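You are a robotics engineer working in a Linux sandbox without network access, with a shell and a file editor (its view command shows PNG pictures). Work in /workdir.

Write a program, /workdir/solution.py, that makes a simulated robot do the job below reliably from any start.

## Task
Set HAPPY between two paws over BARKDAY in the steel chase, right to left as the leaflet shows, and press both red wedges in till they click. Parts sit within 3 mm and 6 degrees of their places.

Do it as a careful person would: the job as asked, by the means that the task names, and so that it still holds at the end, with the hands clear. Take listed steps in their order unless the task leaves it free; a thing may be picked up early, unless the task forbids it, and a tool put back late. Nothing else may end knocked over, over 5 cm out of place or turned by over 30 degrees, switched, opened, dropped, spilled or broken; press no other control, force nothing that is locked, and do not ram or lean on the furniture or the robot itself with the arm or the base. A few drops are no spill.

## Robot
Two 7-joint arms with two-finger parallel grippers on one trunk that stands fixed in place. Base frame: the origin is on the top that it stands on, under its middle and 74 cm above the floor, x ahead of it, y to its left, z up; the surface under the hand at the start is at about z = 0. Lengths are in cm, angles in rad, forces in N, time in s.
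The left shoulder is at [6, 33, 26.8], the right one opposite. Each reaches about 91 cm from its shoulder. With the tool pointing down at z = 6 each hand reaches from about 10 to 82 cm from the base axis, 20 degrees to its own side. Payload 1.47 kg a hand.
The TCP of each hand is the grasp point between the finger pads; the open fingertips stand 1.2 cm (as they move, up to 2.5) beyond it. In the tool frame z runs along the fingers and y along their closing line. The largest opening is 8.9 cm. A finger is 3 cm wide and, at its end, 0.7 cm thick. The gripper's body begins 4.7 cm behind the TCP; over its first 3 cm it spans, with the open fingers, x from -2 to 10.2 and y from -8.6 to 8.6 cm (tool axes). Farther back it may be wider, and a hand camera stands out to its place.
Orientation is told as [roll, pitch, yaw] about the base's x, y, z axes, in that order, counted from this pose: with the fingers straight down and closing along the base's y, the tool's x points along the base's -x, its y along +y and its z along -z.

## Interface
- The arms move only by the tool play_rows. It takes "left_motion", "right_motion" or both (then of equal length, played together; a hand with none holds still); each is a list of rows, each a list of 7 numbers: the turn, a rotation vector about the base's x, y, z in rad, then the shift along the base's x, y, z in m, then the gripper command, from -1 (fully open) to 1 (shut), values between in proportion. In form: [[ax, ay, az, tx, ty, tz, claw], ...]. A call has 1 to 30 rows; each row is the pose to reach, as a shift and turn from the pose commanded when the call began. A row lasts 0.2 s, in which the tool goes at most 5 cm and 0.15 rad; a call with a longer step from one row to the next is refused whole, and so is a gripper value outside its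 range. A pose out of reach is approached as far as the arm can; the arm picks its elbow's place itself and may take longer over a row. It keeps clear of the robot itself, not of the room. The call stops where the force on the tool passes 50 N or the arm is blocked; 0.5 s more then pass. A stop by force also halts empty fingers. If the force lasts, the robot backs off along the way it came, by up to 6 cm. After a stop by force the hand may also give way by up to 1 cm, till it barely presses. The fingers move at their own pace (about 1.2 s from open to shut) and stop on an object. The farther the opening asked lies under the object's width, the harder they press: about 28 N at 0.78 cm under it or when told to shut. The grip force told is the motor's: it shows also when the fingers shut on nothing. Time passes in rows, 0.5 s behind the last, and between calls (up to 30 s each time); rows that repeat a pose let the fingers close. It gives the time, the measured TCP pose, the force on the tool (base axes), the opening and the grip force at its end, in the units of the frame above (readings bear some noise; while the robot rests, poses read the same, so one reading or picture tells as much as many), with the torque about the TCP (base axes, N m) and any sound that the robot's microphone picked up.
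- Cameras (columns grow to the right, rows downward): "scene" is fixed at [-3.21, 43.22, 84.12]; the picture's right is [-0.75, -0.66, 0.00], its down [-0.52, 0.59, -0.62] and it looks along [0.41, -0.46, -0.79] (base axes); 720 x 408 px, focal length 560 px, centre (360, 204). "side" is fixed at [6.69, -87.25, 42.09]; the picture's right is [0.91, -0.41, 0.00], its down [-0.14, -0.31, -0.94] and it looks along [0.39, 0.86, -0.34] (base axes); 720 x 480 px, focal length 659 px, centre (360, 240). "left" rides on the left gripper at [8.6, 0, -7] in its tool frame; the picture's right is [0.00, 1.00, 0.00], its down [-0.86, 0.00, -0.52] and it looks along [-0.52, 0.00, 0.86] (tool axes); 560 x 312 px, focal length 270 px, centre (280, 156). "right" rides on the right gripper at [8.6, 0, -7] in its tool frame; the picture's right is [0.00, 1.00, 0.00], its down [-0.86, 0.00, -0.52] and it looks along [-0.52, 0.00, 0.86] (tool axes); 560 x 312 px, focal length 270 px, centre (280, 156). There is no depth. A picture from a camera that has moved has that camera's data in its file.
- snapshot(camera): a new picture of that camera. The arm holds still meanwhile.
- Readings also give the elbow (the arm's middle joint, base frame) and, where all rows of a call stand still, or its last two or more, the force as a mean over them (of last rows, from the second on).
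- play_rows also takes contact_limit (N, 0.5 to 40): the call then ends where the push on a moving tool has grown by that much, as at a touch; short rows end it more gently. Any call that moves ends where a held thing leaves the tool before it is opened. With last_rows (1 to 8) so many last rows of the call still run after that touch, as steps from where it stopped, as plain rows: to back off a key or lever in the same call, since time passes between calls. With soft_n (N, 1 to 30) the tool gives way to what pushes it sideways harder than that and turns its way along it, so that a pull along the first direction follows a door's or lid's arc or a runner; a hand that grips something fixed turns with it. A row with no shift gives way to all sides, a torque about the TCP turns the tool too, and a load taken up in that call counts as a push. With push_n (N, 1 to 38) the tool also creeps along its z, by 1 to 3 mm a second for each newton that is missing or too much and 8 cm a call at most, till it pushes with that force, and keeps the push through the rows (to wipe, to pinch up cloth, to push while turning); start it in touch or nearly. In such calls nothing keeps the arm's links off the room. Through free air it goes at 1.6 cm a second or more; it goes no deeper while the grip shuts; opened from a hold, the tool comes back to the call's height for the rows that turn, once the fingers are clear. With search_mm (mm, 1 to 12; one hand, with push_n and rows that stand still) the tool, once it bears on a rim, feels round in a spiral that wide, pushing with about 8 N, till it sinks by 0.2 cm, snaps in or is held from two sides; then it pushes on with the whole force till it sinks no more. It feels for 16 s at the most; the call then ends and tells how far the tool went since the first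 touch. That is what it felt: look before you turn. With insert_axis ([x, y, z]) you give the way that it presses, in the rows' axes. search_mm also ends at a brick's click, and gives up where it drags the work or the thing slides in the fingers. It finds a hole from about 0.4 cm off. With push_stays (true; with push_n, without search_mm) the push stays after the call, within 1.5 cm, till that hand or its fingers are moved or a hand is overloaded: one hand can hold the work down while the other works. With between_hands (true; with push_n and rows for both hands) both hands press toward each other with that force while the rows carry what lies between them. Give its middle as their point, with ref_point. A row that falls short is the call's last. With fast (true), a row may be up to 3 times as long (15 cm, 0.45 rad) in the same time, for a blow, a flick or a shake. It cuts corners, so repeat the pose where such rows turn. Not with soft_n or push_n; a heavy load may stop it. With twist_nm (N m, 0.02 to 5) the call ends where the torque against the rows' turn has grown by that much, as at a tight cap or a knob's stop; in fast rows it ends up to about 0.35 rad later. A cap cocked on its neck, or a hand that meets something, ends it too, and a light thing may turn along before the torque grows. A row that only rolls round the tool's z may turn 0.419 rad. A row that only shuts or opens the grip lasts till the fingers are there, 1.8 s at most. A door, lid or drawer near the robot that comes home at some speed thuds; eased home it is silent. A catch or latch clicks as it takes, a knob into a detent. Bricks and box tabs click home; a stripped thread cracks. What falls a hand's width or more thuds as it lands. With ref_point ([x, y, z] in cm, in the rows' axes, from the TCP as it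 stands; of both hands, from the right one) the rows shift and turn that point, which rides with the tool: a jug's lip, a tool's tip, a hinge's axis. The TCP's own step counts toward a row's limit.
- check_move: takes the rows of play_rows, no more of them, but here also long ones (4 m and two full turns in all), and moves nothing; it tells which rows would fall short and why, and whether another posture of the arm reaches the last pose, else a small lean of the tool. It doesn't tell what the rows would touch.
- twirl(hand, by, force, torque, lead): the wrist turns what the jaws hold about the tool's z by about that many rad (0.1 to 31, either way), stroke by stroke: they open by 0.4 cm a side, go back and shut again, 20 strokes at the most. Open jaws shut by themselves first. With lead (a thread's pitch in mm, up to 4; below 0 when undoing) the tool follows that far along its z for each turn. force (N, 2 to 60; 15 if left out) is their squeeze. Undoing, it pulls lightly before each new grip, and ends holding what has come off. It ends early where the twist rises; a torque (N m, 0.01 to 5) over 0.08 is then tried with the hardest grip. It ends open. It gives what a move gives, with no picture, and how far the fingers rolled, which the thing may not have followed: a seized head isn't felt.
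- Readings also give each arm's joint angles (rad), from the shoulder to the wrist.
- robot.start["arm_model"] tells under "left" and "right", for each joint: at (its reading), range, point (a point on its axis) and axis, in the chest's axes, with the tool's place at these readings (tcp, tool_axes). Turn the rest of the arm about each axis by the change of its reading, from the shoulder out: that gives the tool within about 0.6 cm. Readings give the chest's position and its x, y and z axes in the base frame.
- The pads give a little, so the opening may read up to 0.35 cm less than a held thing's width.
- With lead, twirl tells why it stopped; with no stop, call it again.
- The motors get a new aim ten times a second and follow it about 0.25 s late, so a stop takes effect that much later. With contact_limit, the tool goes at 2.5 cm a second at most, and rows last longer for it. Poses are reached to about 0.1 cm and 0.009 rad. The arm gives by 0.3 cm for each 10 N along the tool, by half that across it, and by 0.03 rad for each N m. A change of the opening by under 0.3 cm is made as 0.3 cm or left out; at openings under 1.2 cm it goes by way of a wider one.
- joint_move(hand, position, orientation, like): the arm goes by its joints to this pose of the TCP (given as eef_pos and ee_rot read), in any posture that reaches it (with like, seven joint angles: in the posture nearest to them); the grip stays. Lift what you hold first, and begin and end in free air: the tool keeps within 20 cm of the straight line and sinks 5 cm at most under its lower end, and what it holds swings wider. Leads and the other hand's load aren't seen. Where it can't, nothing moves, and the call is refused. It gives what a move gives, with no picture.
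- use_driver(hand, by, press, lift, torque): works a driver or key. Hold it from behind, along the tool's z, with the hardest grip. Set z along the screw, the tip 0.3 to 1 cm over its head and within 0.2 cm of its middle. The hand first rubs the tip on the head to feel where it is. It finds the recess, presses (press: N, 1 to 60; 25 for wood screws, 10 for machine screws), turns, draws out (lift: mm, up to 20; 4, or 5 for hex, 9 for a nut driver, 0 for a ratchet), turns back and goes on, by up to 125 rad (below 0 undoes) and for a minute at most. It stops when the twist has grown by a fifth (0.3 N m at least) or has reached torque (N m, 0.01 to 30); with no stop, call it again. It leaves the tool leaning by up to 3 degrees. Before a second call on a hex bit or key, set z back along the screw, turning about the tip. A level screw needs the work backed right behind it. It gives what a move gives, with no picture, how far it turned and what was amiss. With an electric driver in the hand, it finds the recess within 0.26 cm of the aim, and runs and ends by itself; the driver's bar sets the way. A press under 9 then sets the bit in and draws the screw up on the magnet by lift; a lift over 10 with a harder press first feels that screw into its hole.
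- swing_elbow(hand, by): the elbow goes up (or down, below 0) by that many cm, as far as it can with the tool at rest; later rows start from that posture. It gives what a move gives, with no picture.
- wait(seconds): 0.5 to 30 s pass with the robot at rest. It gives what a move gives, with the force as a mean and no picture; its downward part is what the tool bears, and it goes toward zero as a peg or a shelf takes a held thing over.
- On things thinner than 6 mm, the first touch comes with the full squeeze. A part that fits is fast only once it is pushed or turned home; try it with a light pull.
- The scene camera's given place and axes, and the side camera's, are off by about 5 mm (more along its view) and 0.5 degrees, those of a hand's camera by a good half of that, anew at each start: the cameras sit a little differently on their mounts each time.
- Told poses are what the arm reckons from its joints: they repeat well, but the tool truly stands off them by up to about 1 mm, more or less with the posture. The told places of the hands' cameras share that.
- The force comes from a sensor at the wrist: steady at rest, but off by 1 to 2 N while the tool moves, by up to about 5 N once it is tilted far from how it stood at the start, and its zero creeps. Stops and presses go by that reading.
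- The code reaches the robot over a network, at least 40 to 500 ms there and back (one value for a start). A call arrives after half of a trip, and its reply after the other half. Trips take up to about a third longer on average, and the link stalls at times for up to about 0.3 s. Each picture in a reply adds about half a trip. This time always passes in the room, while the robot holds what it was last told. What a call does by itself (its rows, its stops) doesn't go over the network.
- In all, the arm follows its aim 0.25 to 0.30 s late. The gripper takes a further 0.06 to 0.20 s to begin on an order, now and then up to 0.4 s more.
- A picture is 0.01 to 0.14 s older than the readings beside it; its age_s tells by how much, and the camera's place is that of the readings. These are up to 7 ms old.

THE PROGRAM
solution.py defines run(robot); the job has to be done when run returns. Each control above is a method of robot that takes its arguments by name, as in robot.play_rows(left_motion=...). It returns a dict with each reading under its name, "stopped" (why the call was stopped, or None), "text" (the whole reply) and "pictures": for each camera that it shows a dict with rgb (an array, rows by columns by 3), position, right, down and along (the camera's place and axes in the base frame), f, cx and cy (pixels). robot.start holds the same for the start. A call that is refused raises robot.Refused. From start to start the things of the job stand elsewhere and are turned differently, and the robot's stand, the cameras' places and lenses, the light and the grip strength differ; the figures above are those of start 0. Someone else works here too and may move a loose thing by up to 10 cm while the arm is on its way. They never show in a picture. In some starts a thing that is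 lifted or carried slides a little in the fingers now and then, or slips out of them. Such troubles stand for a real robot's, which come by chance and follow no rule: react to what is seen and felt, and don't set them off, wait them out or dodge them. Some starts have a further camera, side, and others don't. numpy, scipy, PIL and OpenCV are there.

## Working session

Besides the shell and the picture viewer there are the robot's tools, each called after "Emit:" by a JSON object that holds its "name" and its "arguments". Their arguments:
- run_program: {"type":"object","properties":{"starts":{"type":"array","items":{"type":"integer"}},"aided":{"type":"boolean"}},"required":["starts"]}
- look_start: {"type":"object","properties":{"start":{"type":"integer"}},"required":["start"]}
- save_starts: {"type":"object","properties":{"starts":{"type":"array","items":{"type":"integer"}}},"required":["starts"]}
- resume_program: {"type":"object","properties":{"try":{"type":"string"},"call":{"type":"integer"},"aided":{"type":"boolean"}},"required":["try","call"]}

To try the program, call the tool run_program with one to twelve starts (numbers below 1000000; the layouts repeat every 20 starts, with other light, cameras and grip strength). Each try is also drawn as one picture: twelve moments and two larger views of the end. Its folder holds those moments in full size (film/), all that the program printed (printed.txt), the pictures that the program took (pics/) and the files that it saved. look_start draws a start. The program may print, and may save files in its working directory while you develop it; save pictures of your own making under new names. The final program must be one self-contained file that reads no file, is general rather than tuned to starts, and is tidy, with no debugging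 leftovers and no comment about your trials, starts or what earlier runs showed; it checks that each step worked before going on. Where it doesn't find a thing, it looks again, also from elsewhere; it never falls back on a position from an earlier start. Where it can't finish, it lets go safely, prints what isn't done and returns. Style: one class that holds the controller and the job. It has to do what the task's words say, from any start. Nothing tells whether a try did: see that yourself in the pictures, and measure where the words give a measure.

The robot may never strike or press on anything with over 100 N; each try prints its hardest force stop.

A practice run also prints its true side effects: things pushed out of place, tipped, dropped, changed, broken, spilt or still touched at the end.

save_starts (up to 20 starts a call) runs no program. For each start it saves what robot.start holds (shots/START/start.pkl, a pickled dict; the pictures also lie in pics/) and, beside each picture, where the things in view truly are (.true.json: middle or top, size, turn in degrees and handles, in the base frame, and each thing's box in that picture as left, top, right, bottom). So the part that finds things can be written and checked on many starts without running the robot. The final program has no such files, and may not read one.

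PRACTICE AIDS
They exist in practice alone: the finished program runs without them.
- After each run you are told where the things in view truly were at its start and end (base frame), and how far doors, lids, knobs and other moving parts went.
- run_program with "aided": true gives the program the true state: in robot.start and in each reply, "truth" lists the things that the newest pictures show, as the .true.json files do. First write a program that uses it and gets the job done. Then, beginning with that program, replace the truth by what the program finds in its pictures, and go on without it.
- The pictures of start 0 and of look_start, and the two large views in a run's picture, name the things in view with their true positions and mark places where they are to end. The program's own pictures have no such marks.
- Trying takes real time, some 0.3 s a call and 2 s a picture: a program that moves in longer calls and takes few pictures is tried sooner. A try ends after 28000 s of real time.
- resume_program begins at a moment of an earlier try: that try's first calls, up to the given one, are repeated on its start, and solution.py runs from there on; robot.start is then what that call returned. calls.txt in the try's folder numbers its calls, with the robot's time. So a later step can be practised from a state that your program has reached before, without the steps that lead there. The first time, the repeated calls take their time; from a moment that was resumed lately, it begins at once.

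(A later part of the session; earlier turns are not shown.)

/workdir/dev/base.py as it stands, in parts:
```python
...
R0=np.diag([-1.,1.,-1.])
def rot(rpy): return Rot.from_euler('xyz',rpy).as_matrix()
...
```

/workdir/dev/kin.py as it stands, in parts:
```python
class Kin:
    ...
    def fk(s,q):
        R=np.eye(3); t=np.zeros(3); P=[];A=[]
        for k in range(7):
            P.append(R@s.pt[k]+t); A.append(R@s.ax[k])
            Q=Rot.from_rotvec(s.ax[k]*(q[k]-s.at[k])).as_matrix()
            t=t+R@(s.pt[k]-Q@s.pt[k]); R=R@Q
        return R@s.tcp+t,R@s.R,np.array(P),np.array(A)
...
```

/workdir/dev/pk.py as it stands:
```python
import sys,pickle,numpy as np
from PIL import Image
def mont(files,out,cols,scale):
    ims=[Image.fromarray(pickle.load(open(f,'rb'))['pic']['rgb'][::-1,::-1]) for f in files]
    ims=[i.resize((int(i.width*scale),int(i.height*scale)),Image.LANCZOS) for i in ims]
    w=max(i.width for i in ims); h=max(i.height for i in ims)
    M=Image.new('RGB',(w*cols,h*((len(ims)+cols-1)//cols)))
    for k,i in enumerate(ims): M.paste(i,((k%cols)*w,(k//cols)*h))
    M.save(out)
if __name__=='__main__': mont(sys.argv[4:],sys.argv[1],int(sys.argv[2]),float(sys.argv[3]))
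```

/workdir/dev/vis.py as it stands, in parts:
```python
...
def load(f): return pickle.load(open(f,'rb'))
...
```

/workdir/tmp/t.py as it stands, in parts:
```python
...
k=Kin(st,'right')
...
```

View /workdir/start0/pics/000_scene.png

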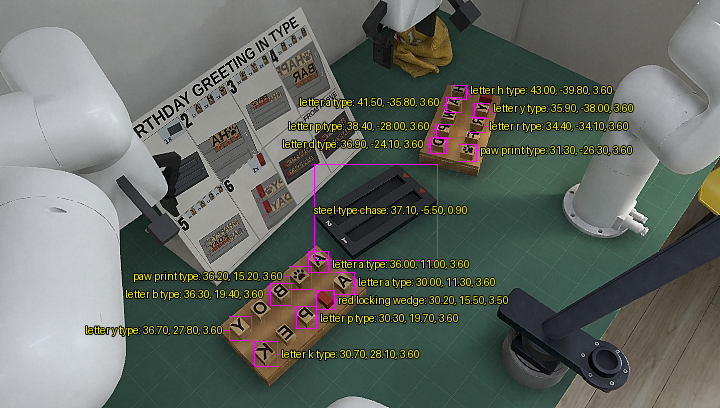

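View /workdir/tmp/m.png

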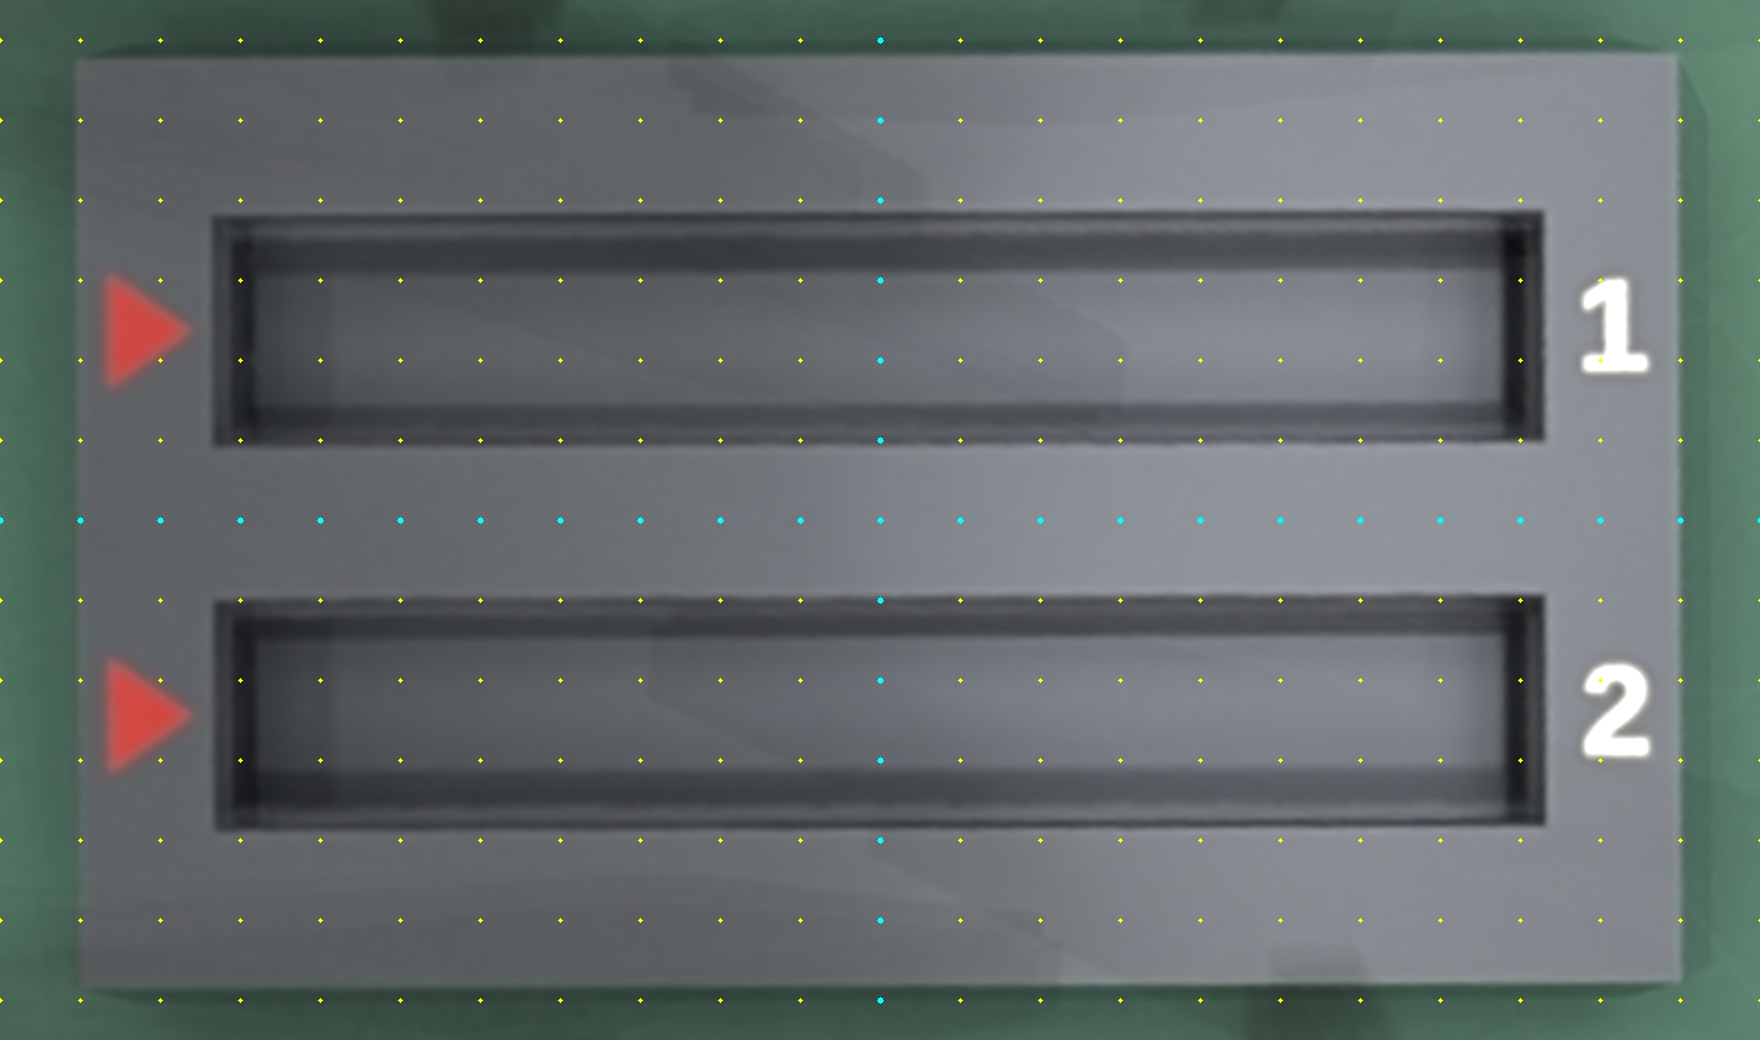

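```bash
cd /workdir; ls runs/008_start0; python3 dev/pk.py tmp/a.png 4 0.85 runs/008_start*/*survey.pkl; cd runs/006_start0; python3 ../../dev/pk.py ../../tmp/b.png 3 1 *hover1.pkl *around1.pkl *lift1.pkl *over1.pkl *low1.pkl *seat1.pkl *after1.pkl *over6.pkl *after6.pkl *hover14.pkl *lift14.pkl *over14.pkl *seat14.pkl *after15.pkl *final.pkl
```

```text
001_survey.pkl
002_survey.pkl
003_tray.pkl
004_tray.pkl
005_tray.pkl
006_tray.pkl
007_tray.pkl
008_tray.pkl
009_tray.pkl
010_chase.pkl
011_chase.pkl
012_chase.pkl
013_chase.pkl
014_chase.pkl
015_chase.pkl
016_chase.pkl
017_chase.pkl
018_survey.pkl
019_survey.pkl
020_tray.pkl
021_tray.pkl
022_tray.pkl
023_tray.pkl
024_tray.pkl
025_tray.pkl
026_tray.pkl
027_chase.pkl
028_chase.pkl
029_chase.pkl
030_chase.pkl
031_chase.pkl
032_chase.pkl
033_chase.pkl
034_chase.pkl
calls.txt
film
film.png
pics
printed.txt
solution.py
```

View /workdir/tmp/a.png

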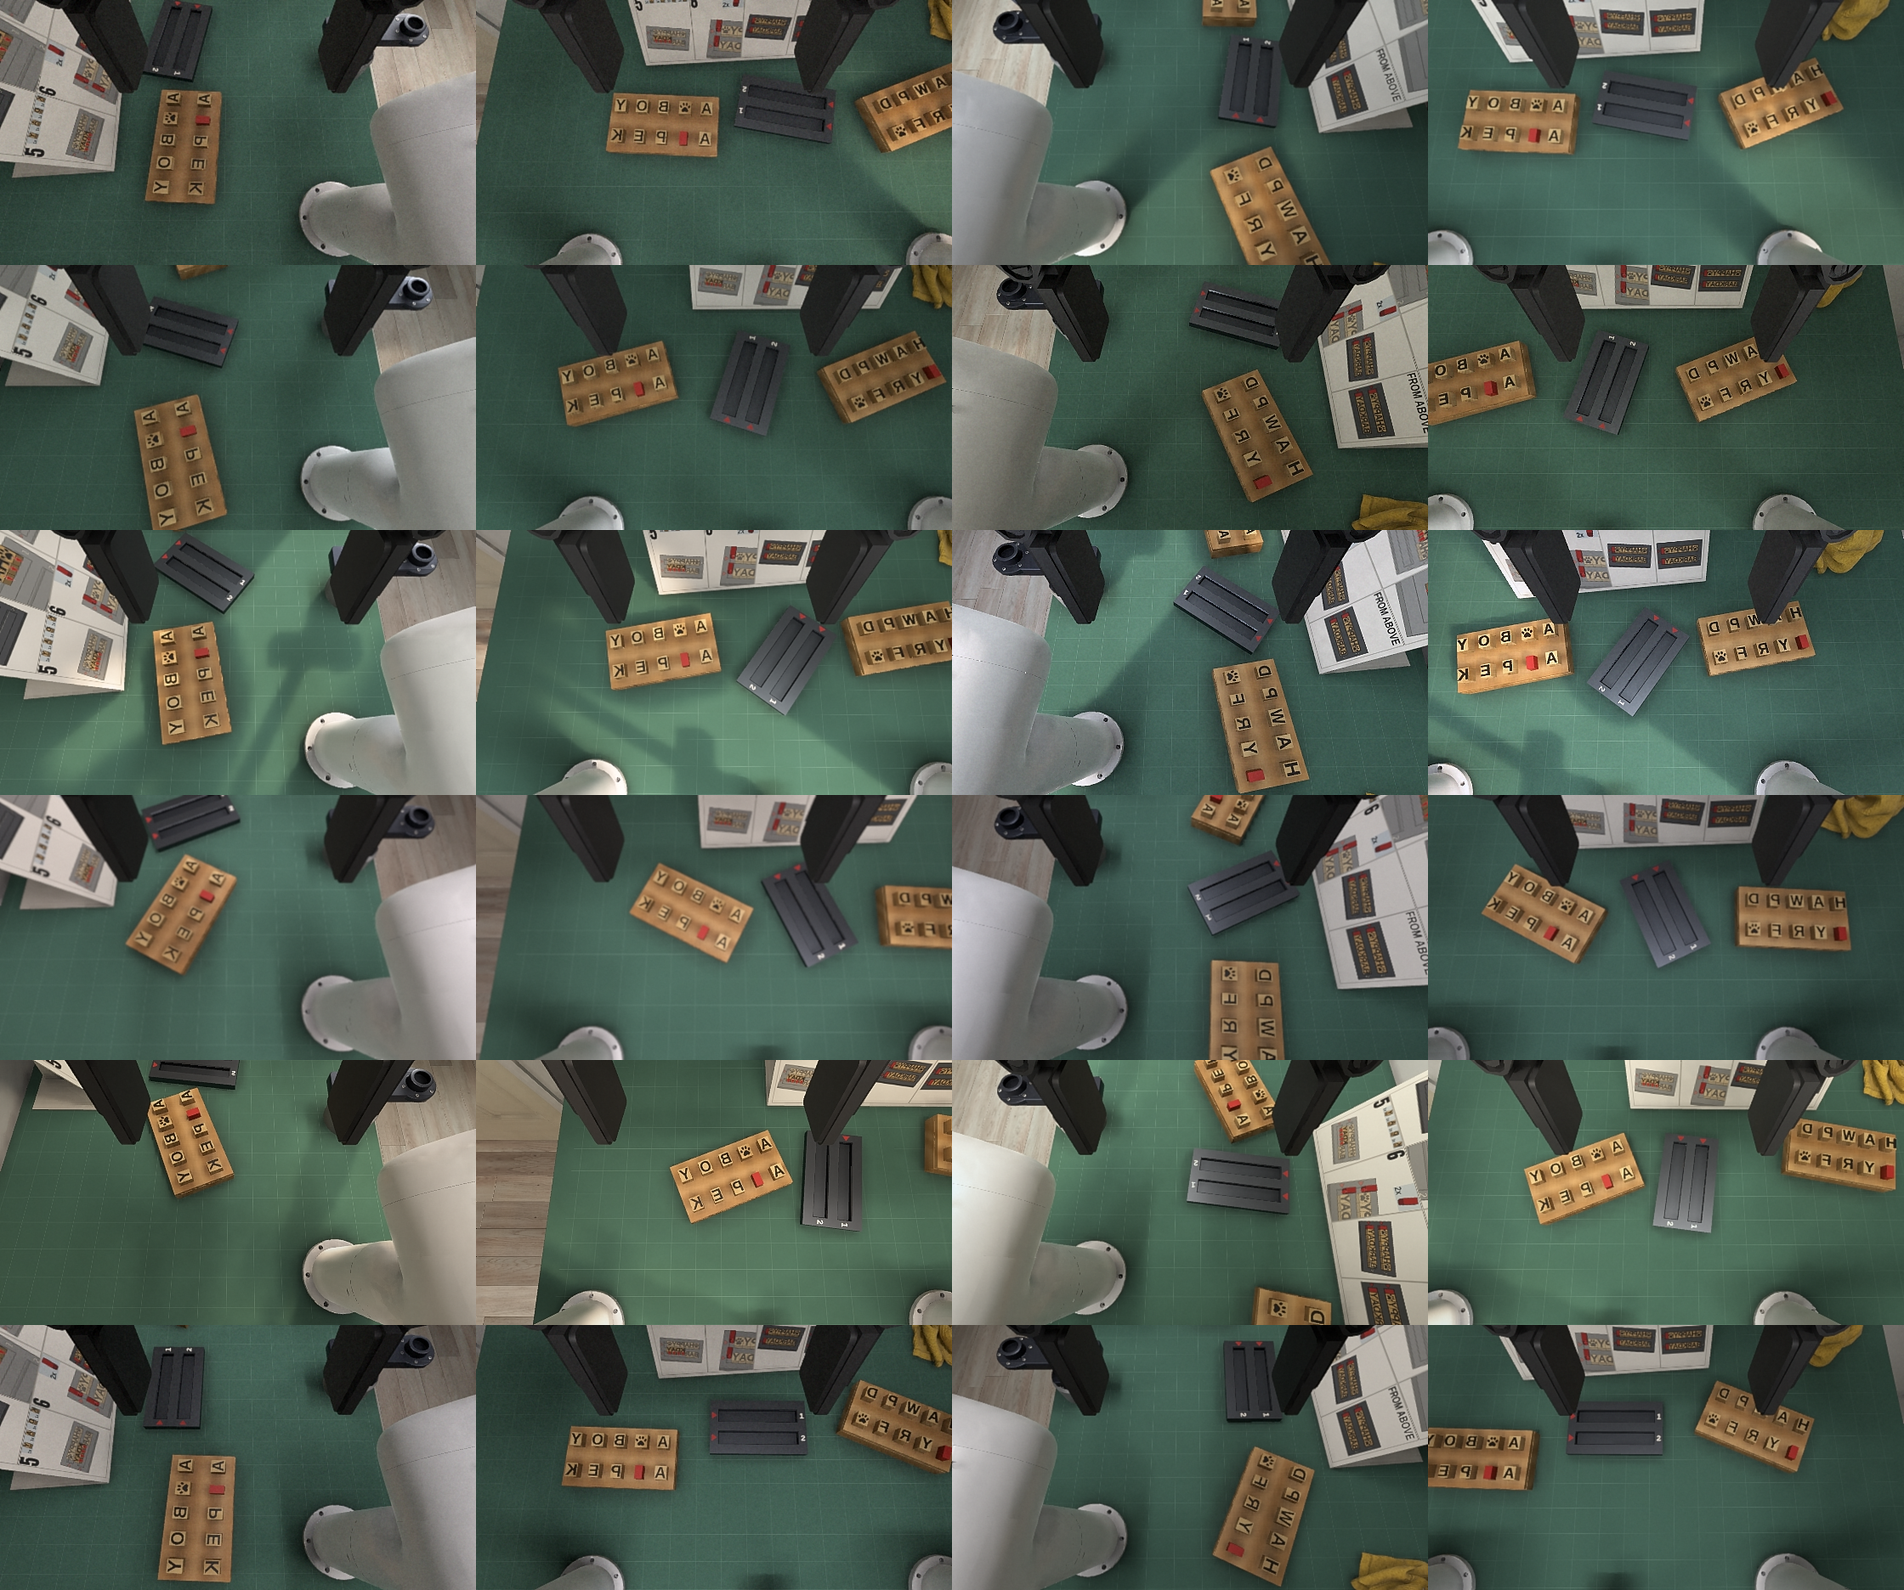

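View /workdir/tmp/b.png

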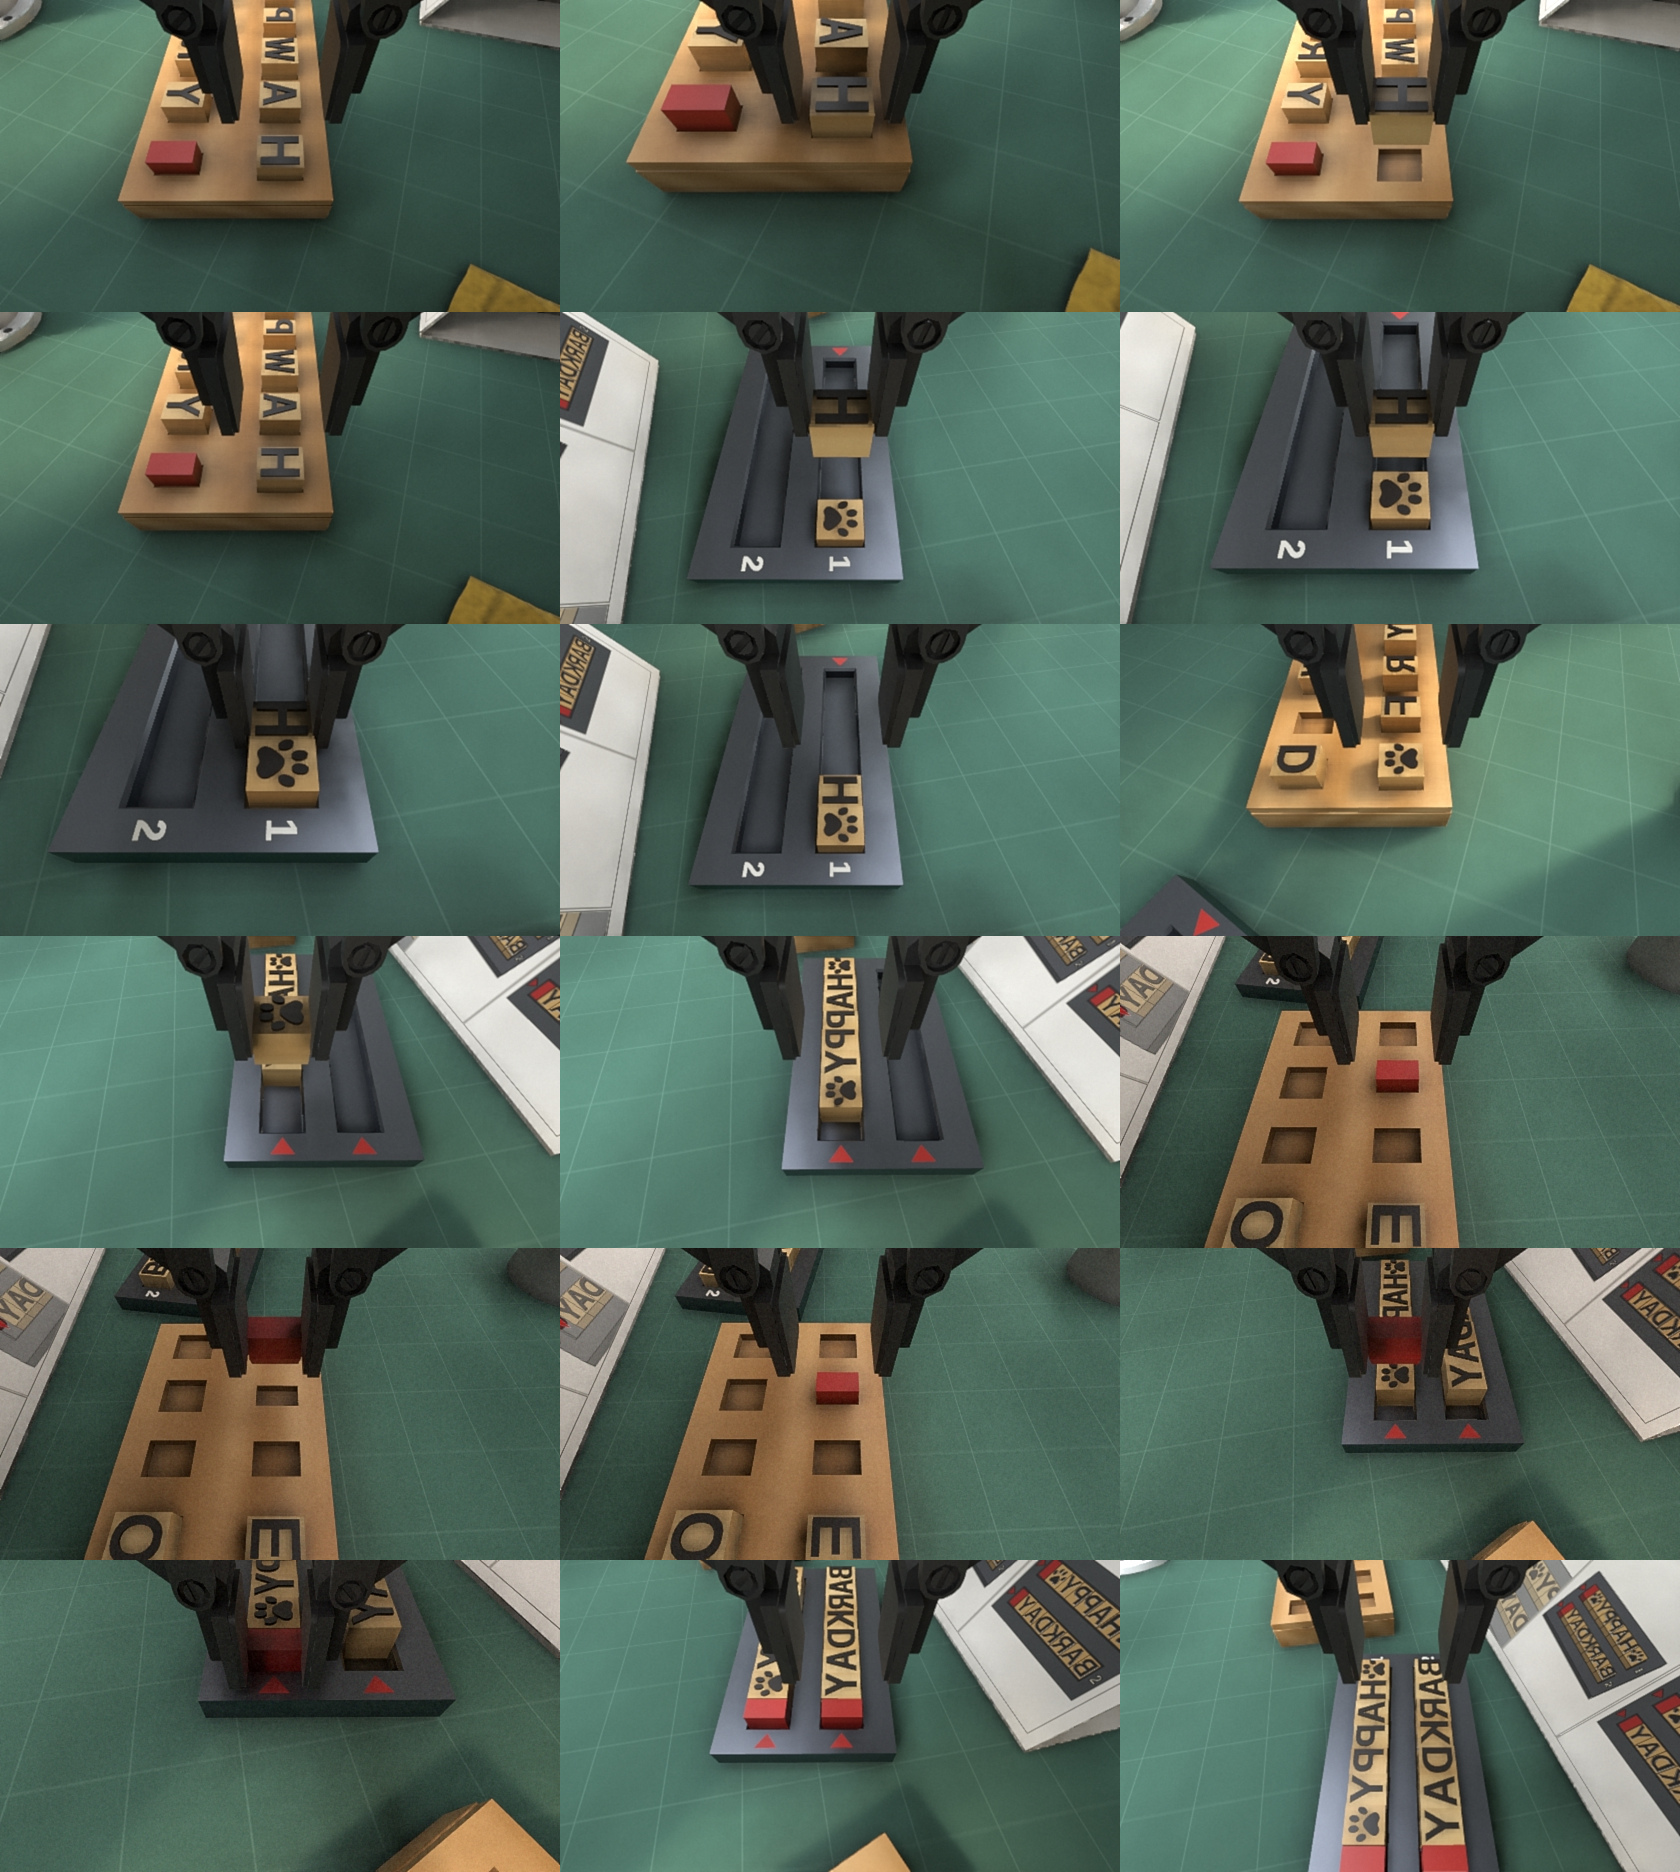

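```bash
cd /workdir; cat dev/ex3.py | head -60; cat runs/002_start13/printed.txt | cut -c1-260 | head -60; python3 - <<'E'
import pickle,numpy as np
s=pickle.load(open('shots/13/start.pkl','rb'))
print({k:v for k,v in s.items() if k not in('pictures','text','truth')})
E
```

```text
np.set_printoptions(precision=3,suppress=True,linewidth=160)
def run(robot):
    b=B(robot); h='right'; b.claw[h]=1
    cy=np.radians(79.4); C=np.array([37.1,-5.5,0]); Rc=rot([0,0,cy])
    def show(tag):
        o=b.last; print(tag,'t',o['time'],Rc.T@(np.array(o[h+'_eef_pos'])-C),o[h+'_ee_rot'],'F',Rc.T@o[h+'_ft_force'],'T',Rc.T@o[h+'_torque'],'op',o[h+'_opening'],o[h+'_grasp_force'],(o['stopped'] or '')[:30])
    def rel(d,n=1,hold=1,**kw):
        d=Rc@np.array(d,float)/100
        rows=[[0,0,0,*map(float,d*k/n),1] for k in range(1,n+1)]; rows+=[rows[-1]]*hold
        b.last=robot.play_rows(right_motion=rows,**kw)
    for i in range(4): rel([0,0,0]); show('zero'); print(b.last['right_joint angles'])
    for i in range(8): rel([0,0.03,0]); show('y+.03')
    for i in range(6): rel([0,0,-0.03]); show('z-.03')
    for i in range(3):
        rel([0,2,0]); show('y+2'); rel([0,-2,0]); show('y-2')
    R=rot([0,0,cy+np.pi])
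    b.go(h,C+Rc@[5.5,2.42,5.6],R); show('above'); b.snap(h,'above')
    rel([0,0,-1.8],n=18,contact_limit=5); show('down'); b.snap(h,'down')
    rel([0,0,0.15]); show('up')
    for sg in (1,-1):
        for i in range(6): rel([0,0.06*sg,0],hold=2); show('side')
        rel([0,-0.36*sg,0],hold=2); show('back')
    rel([2,0,0],n=20,contact_limit=4); show('end'); b.snap(h,'end')
    for i in range(4): rel([0.05,0,0],hold=2); show('push')
    print([t for t in b.r.snapshot(camera=h)['truth'] if 'paw' in t['name'] or 'chase' in t['name']])
{'stopped': None, 'time': 0.0, 'left_eef_pos': [53.24, 4.8, 26.13], 'left_ee_rot': [0.0, 0.0, 0.002], 'left_ft_force': [0.0, 0.0, 0.0], 'left_torque': [0.0, 0.0, 0.0], 'left_opening': 8.9, 'left_grasp_force': 0.0, 'left_joint angles': [0.052, 0.293, 0.567, 1.623, -0.164, 1.272, -2.492], 'left_elbow': [18.5, 29.49, 53.62], 'right_eef_pos': [13.77, -72.3, 31.02], 'right_ee_rot': [0.0, 0.0, 0.002], 'right_ft_force': [0.0, 0.0, 0.0], 'right_torque': [0.0, 0.0, 0.0], 'right_opening': 8.9, 'right_grasp_force': 0.0, 'right_joint angles': [-1.389, -0.265, 0.012, 2.08, 0.003, 1.328, 1.763], 'right_elbow': [5.61, -30.39, 56.52], 'chest position': [-0.02, -0.02, 26.78], 'chest axes': [[1.0, 0.0004, 0.0], [-0.0004, 1.0, 0.0], [0.0, 0.0, 1.0]], 'arm_model': {'left': {'at': [0.05323, 0.29339, 0.56671, 1.62333, -0.16336, 1.27235, -2.49216], 'range': [[-3.05433, 3.05433], [-2.02458, 2.05949], [-3.05433, 3.05433], [-0.05236, 3.15905], [-3.05433, 3.05433], [-1.65806, 3.10669], [-3.05433, 3.05433]], 'point': [[6.0, 33.0, 0.0], [6.0, 33.0, 0.0], [14.46, 32.55, 28.05], [18.55, 29.51, 26.77], [47.18, 9.38, 24.01], [47.18, 9.38, 24.01], [53.24, 4.78, 14.31]], 'axis': [[0.0, 0.0, -1.0], [0.0532, 0.9986, 0.0], [-0.2888, 0.0154, -0.9573], [0.5581, 0.8151, -0.1553],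 [-0.7617, 0.5775, 0.2939], [0.6042, 0.7968, 0.0001], [-0.0001, -0.0001, 1.0]], 'slides': [False, False, False, False, False, False, False], 'tcp': [53.24, 4.79, -0.67], 'tool_axes': [[-1.0, -0.0006, -0.0001], [-0.0006, 1.0, 0.0001], [0.0001, 0.0001, -1.0]]}, 'right': {'at': [-1.38998, -0.26599, 0.01222, 2.08043, 0.00332, 1.3275, 1.76208], 'range': [[-3.05433, 3.05433], [-2.02458, 2.05949], [-3.05433, 3.05433], [-0.05236, 3.15905], [-3.05433, 3.05433], [-1.65806, 3.10669], [-3.05433, 3.05433]], 'point': [[6.0, -33.0, 0.0], [6.0, -33.0, 0.0], [4.61, -25.42, 28.27], [5.59, -30.39, 29.65], [12.31, -64.85, 28.91], [12.31, -64.85, 28.91], [13.76, -72.31, 19.21]], 'axis': [[0.0, 0.0, 1.0], [0.9837, 0.1799, 0.0], [-0.0473, 0.2586, 0.9648], [0.9815, 0.1915, -0.0032], [0.1851, -0.9527, -0.2412], [0.9817, 0.1907, 0.0], [0.0, 0.0004, -1.0]], 'slides': [False, False, False, False, False, False, False], 'tcp': [13.76, -72.3, 4.23], 'tool_axes': [[-1.0, -0.0005, 0.0], [-0.0005, 1.0, 0.0004], [0.0, 0.0004, -1.0]]}}}cat: runs/002_start13/printed.txt: No such file or directory
```

```bash
cd /workdir; cat > tmp/t1.py <<'E'
exec(open('dev/base.py').read()+open('dev/kin.py').read())
from scipy.optimize import least_squares
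np.set_printoptions(precision=2,suppress=True,linewidth=170)
s=pickle.load(open('shots/13/start.pkl','rb')); k=Kin(s,'right'); rng=np.random.default_rng(0)
for r in (13,16,19):
  p=np.array([6+r,-33,6.15]); Rt=rot([0,0,1.57])@R0; n=0
  for t in range(40):
    def res(q):
        pp,RR,P,A=k.fk(q); return np.r_[(pp-p)/30,Rot.from_matrix(Rt@RR.T).as_rotvec()]
    o=least_squares(res,rng.uniform(k.rng[:,0],k.rng[:,1]),bounds=(k.rng[:,0],k.rng[:,1]),max_nfev=60)
    if o.cost<1e-8:
        n+=1
        if n<7: print(r,o.x,'elbow',k.fk(o.x)[2][3],'wrist',k.fk(o.x)[2][4])
  print(r,n)
E
python3 tmp/t1.py; cat runs/004_start0/printed.txt | cut -c1-250 | head -40;  cat runs/005_start0/printed.txt | cut -c1-250 | head -40; ls -la --time-style=full-iso runs/ | head -20
```

```text
13 [-1.27 -0.63  0.87  2.99 -2.4  -0.73 -2.67] elbow [  5.43 -17.97  52.46] wrist [ 22.48 -39.76  30.83]
13 [-0.26 -0.3   0.19  2.9  -3.03 -0.54 -1.74] elbow [  2.52 -31.08  56.28] wrist [ 26.5  -34.27  30.83]
13 [ 2.1   0.48 -2.41  2.96 -2.59 -0.63 -2.4 ] elbow [  3.86 -22.51  54.55] wrist [ 24.15 -38.6   30.83]
13 [ 1.12 -0.53 -0.78  2.97  2.53 -0.66 -0.64] elbow [  4.34 -45.03  53.97] wrist [ 23.58 -26.93  30.83]
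13 [ 1.29 -0.65 -0.88  3.    2.38 -0.75 -0.44] elbow [  5.72 -48.61  52.14] wrist [ 22.26 -26.13  30.83]
13 [-1.77  0.73  2.21  3.02  2.31 -0.81 -0.34] elbow [  6.67 -50.6   50.79] wrist [ 21.55 -25.84  30.83]
13 13
16 [ 1.61  0.77 -2.02  2.94 -2.18 -0.88 -2.86] elbow [  9.97 -14.05  49.37] wrist [ 24.1  -40.31  30.83]
16 [ 1.33  1.61 -1.8   3.03 -1.8  -1.64  3.01] elbow [18.   -5.79 26.76] wrist [ 21.   -40.54  30.83]
16 [-2.87  0.19  2.91  2.8   3.05 -0.53 -1.45] elbow [  5.72 -34.33  56.52] wrist [ 29.55 -32.07  30.83]
16 [-1.76  0.56  2.11  2.89  2.37 -0.72 -0.51] elbow [  7.94 -47.01  52.98] wrist [ 25.72 -26.37  30.83]
16 [-1.41  1.25  1.88  3.    1.92 -1.29  0.02] elbow [ 15.15 -59.19  37.6 ] wrist [ 21.88 -25.4   30.83]
16 [-0.42 -0.2   0.36  2.81 -3.   -0.53 -1.76] elbow [  5.74 -30.91  56.47] wrist [ 29.47 -34.46  30.83]
16 11
19 [-1.72  0.38  1.97  2.76  2.52 -0.63 -0.77] elbow [  9.46 -42.63  54.74] wrist [ 30.28 -27.53  30.83]
19 [-1.69 -0.92  1.29  2.86 -2.03 -1.02 -2.95] elbow [ 13.64 -11.35  45.69] wrist [ 26.48 -40.46  30.83]
19 [-0.94 -1.76  1.35  3.08  1.37  1.78  0.7 ] elbow [-7.05 -6.64 22.24] wrist [ 20.11 -27.18  30.83]
19 [ 0.95 -0.15 -0.86  2.71  2.92 -0.54 -1.28] elbow [  8.66 -36.08  56.27] wrist [ 32.3  -30.84  30.83]
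19 [ 2.42  1.19 -2.04  3.12  1.09  1.2   0.88] elbow [-10.8  -12.15  39.79] wrist [ 19.16 -28.13  30.83]
19 [-0.87 -1.53  1.28  3.09  1.28  1.55  0.75] elbow [-9.   -7.42 29.35] wrist [ 19.82 -27.44  30.83]
19 18
[ 0.724 -0.057 -0.     2.378 -0.     0.821  2.48 ]
jm t 6.5 [37.04, -5.5, 13.99] [-0.002, 0.003, 1.384] F [0.2, -0.1, -0.1] T [0.03, 0.03, 0.0] op 8.88 0.0 None []
time: 6.5
left_eef_pos: [46.2, 31.58, 26.03]
left_ee_rot: [0.0, -0.002, 0.0]
left_ft_force: [0.0, -0.1, -0.2]
left_torque: [0.01, 0.0, 0.0]
left_opening: 8.88
left_grasp_force: 0.1
left_joint angles: [1.29, -0.572, -1.042, 2.178, -0.504, 1.311, -2.674]
left_elbow: [6.6, 47.4, 52.91]
right_eef_pos: [37.04, -5.5, 13.99]
right_ee_rot: [-0.002, 0.003, 1.384]
right_ft_force: [0.2, -0.1, -0.1]
right_torque: [0.03, 0.03, 0.0]
right_opening: 8.88
right_grasp_force: 0.0
right_joint angles: [0.663, -0.056, 0.063, 2.377, 0.0, 0.824, 2.484]
right_elbow: [8.6, -30.5, 56.41]
chest position: [0.0, 0.0, 26.81]
chest axes: [[1.0, 0.0, 0.0], [0.0, 1.0, 0.0], [0.0, 0.0, 1.0]]
   err [0.07 0.05 0.  ] [ 0.003  0.005 -0.002]
   err [ 0.02 -0.09 -0.02] [ 0.002 -0.007  0.   ]
   err [-0.05  0.02 -0.02] [-0.004 -0.001  0.   ]
op0 t 13.6 [41.47, -6.28, 5.55] [0.007, -0.002, 1.393] F [0.0, -0.1, 0.1] T [0.01, 0.01, 0.01] op 0.0 20.7 None []
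touch t 17.8 [41.51, -6.28, 4.13] [0.007, 0.0, 1.384] F [0.0, -0.2, 0.3] T [0.01, 0.04, 0.01] op 0.0 20.5 stopped in row 13 (right hand): the force on the tool changed by as much as was asked; the commanded pose now lies on the row's line, as far alo
wait t 19.2 [41.51, -6.28, 4.13] [0.007, -0.002, 1.384] F [0.1, -0.2, -0.1] T [0.02, 0.04, 0.01] op 0.0 20.8 None []
op1.2 t 23.2 [40.81, -6.26, 5.51] [-0.005, -0.004, 1.384] F [0.2, -0.3, -0.3] T [0.04, 0.03, 0.01] op 1.2 0.0 None []
touch t 27.1 [40.91, -6.19, 4.17] [-0.005, -0.002, 1.384] F [-0.3, -0.3, 0.4] T [0.01, -0.01, 0.0] op 1.2 0.0 stopped in row 11 (right hand): the force on the tool changed by as much as was asked; the commanded pose now lies on the row's line, as far
wait t 28.5 [40.91, -6.19, 4.17] [-0.005, -0.004, 1.384] F [0.1, -0.2, 0.0] T [0.03, 0.02, 0.01] op 1.2 0.0 None []
op2.3 t 32.4 [40.36, -6.12, 5.5] [0.007, -0.002, 1.384] F [0.2, -0.4, -0.2] T [0.07, 0.04, 0.0] op 2.29 0.1 None []
touch t 36.4 [40.31, -6.07, 4.21] [0.0, 0.005, 1.384] F [-0.3, -0.5, 0.6] T [0.02, 0.0, 0.0] op 2.29 0.0 stopped in row 11 (right hand): the force on the tool changed by as much as was asked; the commanded pose now lies on the row's line, as far alon
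wait t 37.8 [40.33, -6.06, 4.21] [0.0, 0.005, 1.384] F [-0.1, -0.1, 0.2] T [0.01, -0.01, 0.0] op 2.29 0.0 None []
op3.2 t 41.8 [39.92, -6.12, 5.48] [0.004, 0.004, 1.384] F [0.2, -0.3, 0.3] T [0.05, 0.03, 0.0] op 3.19 0.1 None []
touch t 45.9 [39.95, -6.03, 4.18] [0.0, -0.002, 1.386] F [0.0, -0.7, 0.8] T [0.05, 0.05, 0.01] op 3.19 0.0 stopped in row 12 (right hand): the force on the tool changed by as much as was asked; the commanded pose now lies on the row's line, as far al
wait t 47.3 [39.95, -6.02, 4.19] [-0.002, -0.002, 1.384] F [0.0, -0.5, 0.4] T [0.06, 0.04, 0.0] op 3.19 0.1 None []
op4.0 t 51.3 [39.52, -5.95, 5.56] [0.0, 0.0, 1.39] F [0.2, -0.3, 0.1] T [0.05, 0.04, 0.0] op 3.99 0.1 None []
touch t 55.4 [39.5, -5.98, 4.09] [0.0, 0.0, 1.381] F [0.4, -0.5, 0.7] T [0.07, 0.06, 0.01] op 3.99 0.3 stopped in row 12 (right hand): the force on the tool changed by as much as was asked; the commanded pose now lies on the row's line, as far along 
wait t 56.8 [39.5, -5.98, 4.09] [0.0, 0.0, 1.381] F [0.3, -0.5, 0.8] T [0.07, 0.04, 0.01] op 3.99 0.2 None []
op6 t 60.8 [38.51, -5.81, 5.47] [0.002, 0.001, 1.389] F [0.3, -0.4, 0.2] T [0.06, 0.06, 0.0] op 6.01 0.0 None []
zero t 95.3 [-0.055  0.02   9.99 ] [-0.003, -0.004, -1.757] F [-0.215  0.062 -0.1  ] T [ 0.006 -0.029  0.   ] op 2.52 28.1 
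[0.998, 0.028, -0.276, 2.416, 0.014, 0.703, -0.672]
zero t 96.7 [-0.055  0.02   9.99 ] [-0.003, -0.004, -1.757] F [-0.197 -0.037 -0.1  ] T [ 0.027 -0.036  0.   ] op 2.52 27.6 
[0.998, 0.028, -0.276, 2.416, 0.014, 0.703, -0.672]
zero t 98.0 [-0.055  0.02   9.99 ] [-0.003, -0.004, -1.757] F [-0.215  0.062 -0.3  ] T [ 0.015 -0.028  0.   ] op 2.52 27.8 
[0.998, 0.028, -0.276, 2.416, 0.014, 0.703, -0.672]
zero t 99.4 [-0.055  0.02   9.99 ] [-0.003, -0.004, -1.757] F [-0.117  0.08  -0.2  ] T [-0.008 -0.012  0.   ] op 2.52 28.1 
[0.998, 0.028, -0.276, 2.416, 0.014, 0.703, -0.672]
y+.03 t 100.8 [-0.055  0.02   9.99 ] [-0.003, -0.004, -1.757] F [-0.135  0.178 -0.2  ] T [-0.008 -0.012  0.   ] op 2.52 27.6 
y+.03 t 102.2 [-0.055  0.02   9.99 ] [-0.003, -0.004, -1.757] F [-0.037  0.197 -0.1  ] T [-0.01  -0.002  0.01 ] op 2.52 27.5 
y+.03 t 103.6 [0.007 0.072 9.97 ] [-0.003, -0.003, -1.756] F [-0.215  0.062 -0.2  ] T [ 0.006 -0.029  0.   ] op 2.52 28.1 
y+.03 t 105.0 [0.007 0.072 9.97 ] [-0.003, -0.003, -1.756] F [-0.098 -0.018 -0.3  ] T [ 0.014 -0.018  0.   ] op 2.52 27.8 
y+.03 t 106.3 [0.007 0.072 9.97 ] [-0.003, -0.003, -1.756] F [-0.098 -0.018 -0.2  ] T [ 0.023 -0.016  0.   ] op 2.52 28.1 
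y+.03 t 107.7 [-0.011  0.222  9.97 ] [-0.003, -0.003, -1.756] F [ 0.037 -0.197 -0.2  ] T [0.039 0.007 0.01 ] op 2.52 28.0 
y+.03 t 109.1 [-0.019  0.21   9.97 ] [-0.004, -0.004, -1.757] F [-0.08  -0.117 -0.1  ] T [ 0.033 -0.014  0.01 ] op 2.52 28.0 
y+.03 t 110.5 [-0.019  0.21   9.96 ] [-0.004, -0.004, -1.757] F [ 0.   0.  -0.1] T [ 0.021 -0.006  0.01 ] op 2.52 27.7 
z-.03 t 111.9 [-0.019  0.21   9.96 ] [-0.004, -0.004, -1.757] F [-0.062 -0.215 -0.2  ] T [ 0.043 -0.012  0.01 ] op 2.52 27.9 
z-.03 t 113.3 [-0.019  0.21   9.96 ] [-0.004, -0.004, -1.757] F [ 0.135 -0.178 -0.3  ] T [0.037 0.017 0.01 ] op 2.52 28.0 
z-.03 t 114.7 [-0.001  0.224  9.86 ] [-0.004, -0.004, -1.757] F [ 0.215 -0.062 -0.2  ] T [0.014 0.033 0.01 ] op 2.52 28.1 
z-.03 t 116.1 [-0.001  0.224  9.87 ] [-0.004, -0.004, -1.757] F [ 0.117 -0.08  -0.2  ] T [0.029 0.006 0.01 ] op 2.52 27.9 
z-.03 t 117.4 [-0.001  0.224  9.87 ] [-0.004, -0.004, -1.757] F [ 0.313 -0.043  0.   ] T [0.014 0.033 0.01 ] op 2.52 27.6 
z-.03 t 118.8 [-0.001  0.224  9.87 ] [-0.004, -0.004, -1.757] F [ 0.295  0.055 -0.1  ] T [0.014 0.033 0.01 ] op 2.52 27.9 
y+2 t 120.2 [-0.056  2.258  9.75 ] [-0.002, -0.003, -1.752] F [ 0.215 -0.062 -0.2  ] T [0.016 0.023 0.01 ] op 2.52 28.5 
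y-2 t 121.5 [0.01  0.165 9.77 ] [-0.002, -0.003, -1.754] F [-0.018  0.098 -0.2  ] T [0. 0. 0.] op 2.52 27.9 
y+2 t 122.9 [-0.027  2.264  9.8  ] [-0.002, -0.003, -1.752] F [ 0.215 -0.062 -0.1  ] T [0.026 0.025 0.   ] op 2.52 27.9 
y-2 t 124.3 [0.012 0.206 9.75 ] [-0.002, -0.003, -1.754] F [ 0.062  0.215 -0.1  ] T [-0.02  -0.004 -0.01 ] op 2.52 28.0 
y+2 t 125.8 [0.008 2.24  9.76 ] [-0.002, -0.003, -1.752] F [-0.08  -0.117 -0.1  ] T [ 0.043 -0.012  0.   ] op 2.52 27.4 
y-2 t 127.1 [-0.021  0.22   9.79 ] [-0.002, -0.003, -1.754] F [-0.037  0.197  0.   ] T [-0.01  -0.002  0.   ] op 2.52 28.2 
above t 128.9 [5.536 2.44  5.62 ] [0.002, 0.002, -1.752] F [-0.135  0.178  0.1  ] T [-0.006 -0.021  0.   ] op 2.52 27.8 
down t 134.2 [5.533 2.399 4.2  ] [0.0, 0.0, -1.752] F [-0.233  0.16   0.4  ] T [ 0.023 -0.016  0.   ] op 2.52 28.1 stopped in row 18 (right hand)
up t 136.3 [5.553 2.402 4.3  ] [0.0, 0.002, -1.752] F [-0.098 -0.018 -0.2  ] T [ 0.025 -0.026  0.   ] op 2.52 27.3 
side t 137.9 [5.481 2.46  4.4  ] [0.002, 0.0, -1.752] F [-0.16  -0.233 -0.2  ] T [-0.01  -0.002  0.   ] op 2.52 27.4 
side t 139.5 [5.532 2.46  4.4  ] [0.004, 0.0, -1.754] F [-0.971 -2.42  -0.2  ] T [-0.049 -0.009 -0.02 ] op 2.52 27.4 
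side t 141.1 [5.53  2.469 4.4  ] [0.005, 0.002, -1.754] F [-0.044 -3.569 -0.8  ] T [-0.08  -0.005  0.01 ] op 2.52 28.3 
side t 142.7 [5.53  2.469 4.41 ] [0.007, 0.002, -1.754] F [-0.862 -4.638 -0.8  ] T [-0.145  0.014  0.05 ] op 2.52 27.5 
side t 144.3 [5.528 2.479 4.42 ] [0.009, 0.003, -1.756] F [ 0.809 -5.953 -1.6  ] T [-0.192 -0.005  0.04 ] op 2.52 28.3 
side t 145.8 [5.528 2.479 4.43 ] [0.009, 0.002, -1.756] F [-0.672 -6.739  0.4  ] T [-0.174  0.059  0.06 ] op 2.52 27.6 
back t 147.4 [5.563 2.455 4.33 ] [0.002, 0.002, -1.754] F [ 0.319 -1.161  0.2  ] T [-0.037 -0.017 -0.02 ] op 2.52 28.5 
side t 149.0 [5.466 2.376 4.3  ] [0.0, 0.0, -1.752] F [ 0.025  0.412 -0.3  ] T [-0.023  0.016  0.   ] op 2.52 28.3 
side t 150.6 [5.535 2.389 4.39 ] [-0.001, 0.0, -1.752] F [-0.466  1.947 -0.3  ] T [ 0.053 -0.01  -0.02 ] op 2.52 28.0 
total 56
drwxr-xr-x 14 agent agent 4096 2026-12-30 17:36:29.412841973 +0000 .
drwxr-xr-x  8 agent agent 4096 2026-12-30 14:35:54.564860762 +0000 ..
drwxr-xr-x  3 agent agent 4096 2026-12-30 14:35:09.708383085 +0000 002_start13
drwxr-xr-x  4 agent agent 4096 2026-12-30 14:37:00.920387776 +0000 003_start0
drwxr-xr-x  4 agent agent 4096 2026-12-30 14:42:34.464401844 +0000 004_start0
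drwxr-xr-x  4 agent agent 4096 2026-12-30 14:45:53.556410241 +0000 005_start0
drwxr-xr-x  4 agent agent 4096 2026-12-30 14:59:42.040445185 +0000 006_start0
drwxr-xr-x  4 agent agent 4096 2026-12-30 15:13:05.880479090 +0000 007_start0
drwxr-xr-x  4 agent agent 4096 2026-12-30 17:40:00.220850864 +0000 008_start0
drwxr-xr-x  4 agent agent 4096 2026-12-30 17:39:31.076849635 +0000 008_start1
drwxr-xr-x  4 agent agent 4096 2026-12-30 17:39:06.644848604 +0000 008_start10
drwxr-xr-x  4 agent agent 4096 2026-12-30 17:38:53.736848060 +0000 008_start15
drwxr-xr-x  4 agent agent 4096 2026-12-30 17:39:02.524848431 +0000 008_start2
drwxr-xr-x  4 agent agent 4096 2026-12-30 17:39:35.612849826 +0000 008_start9
```

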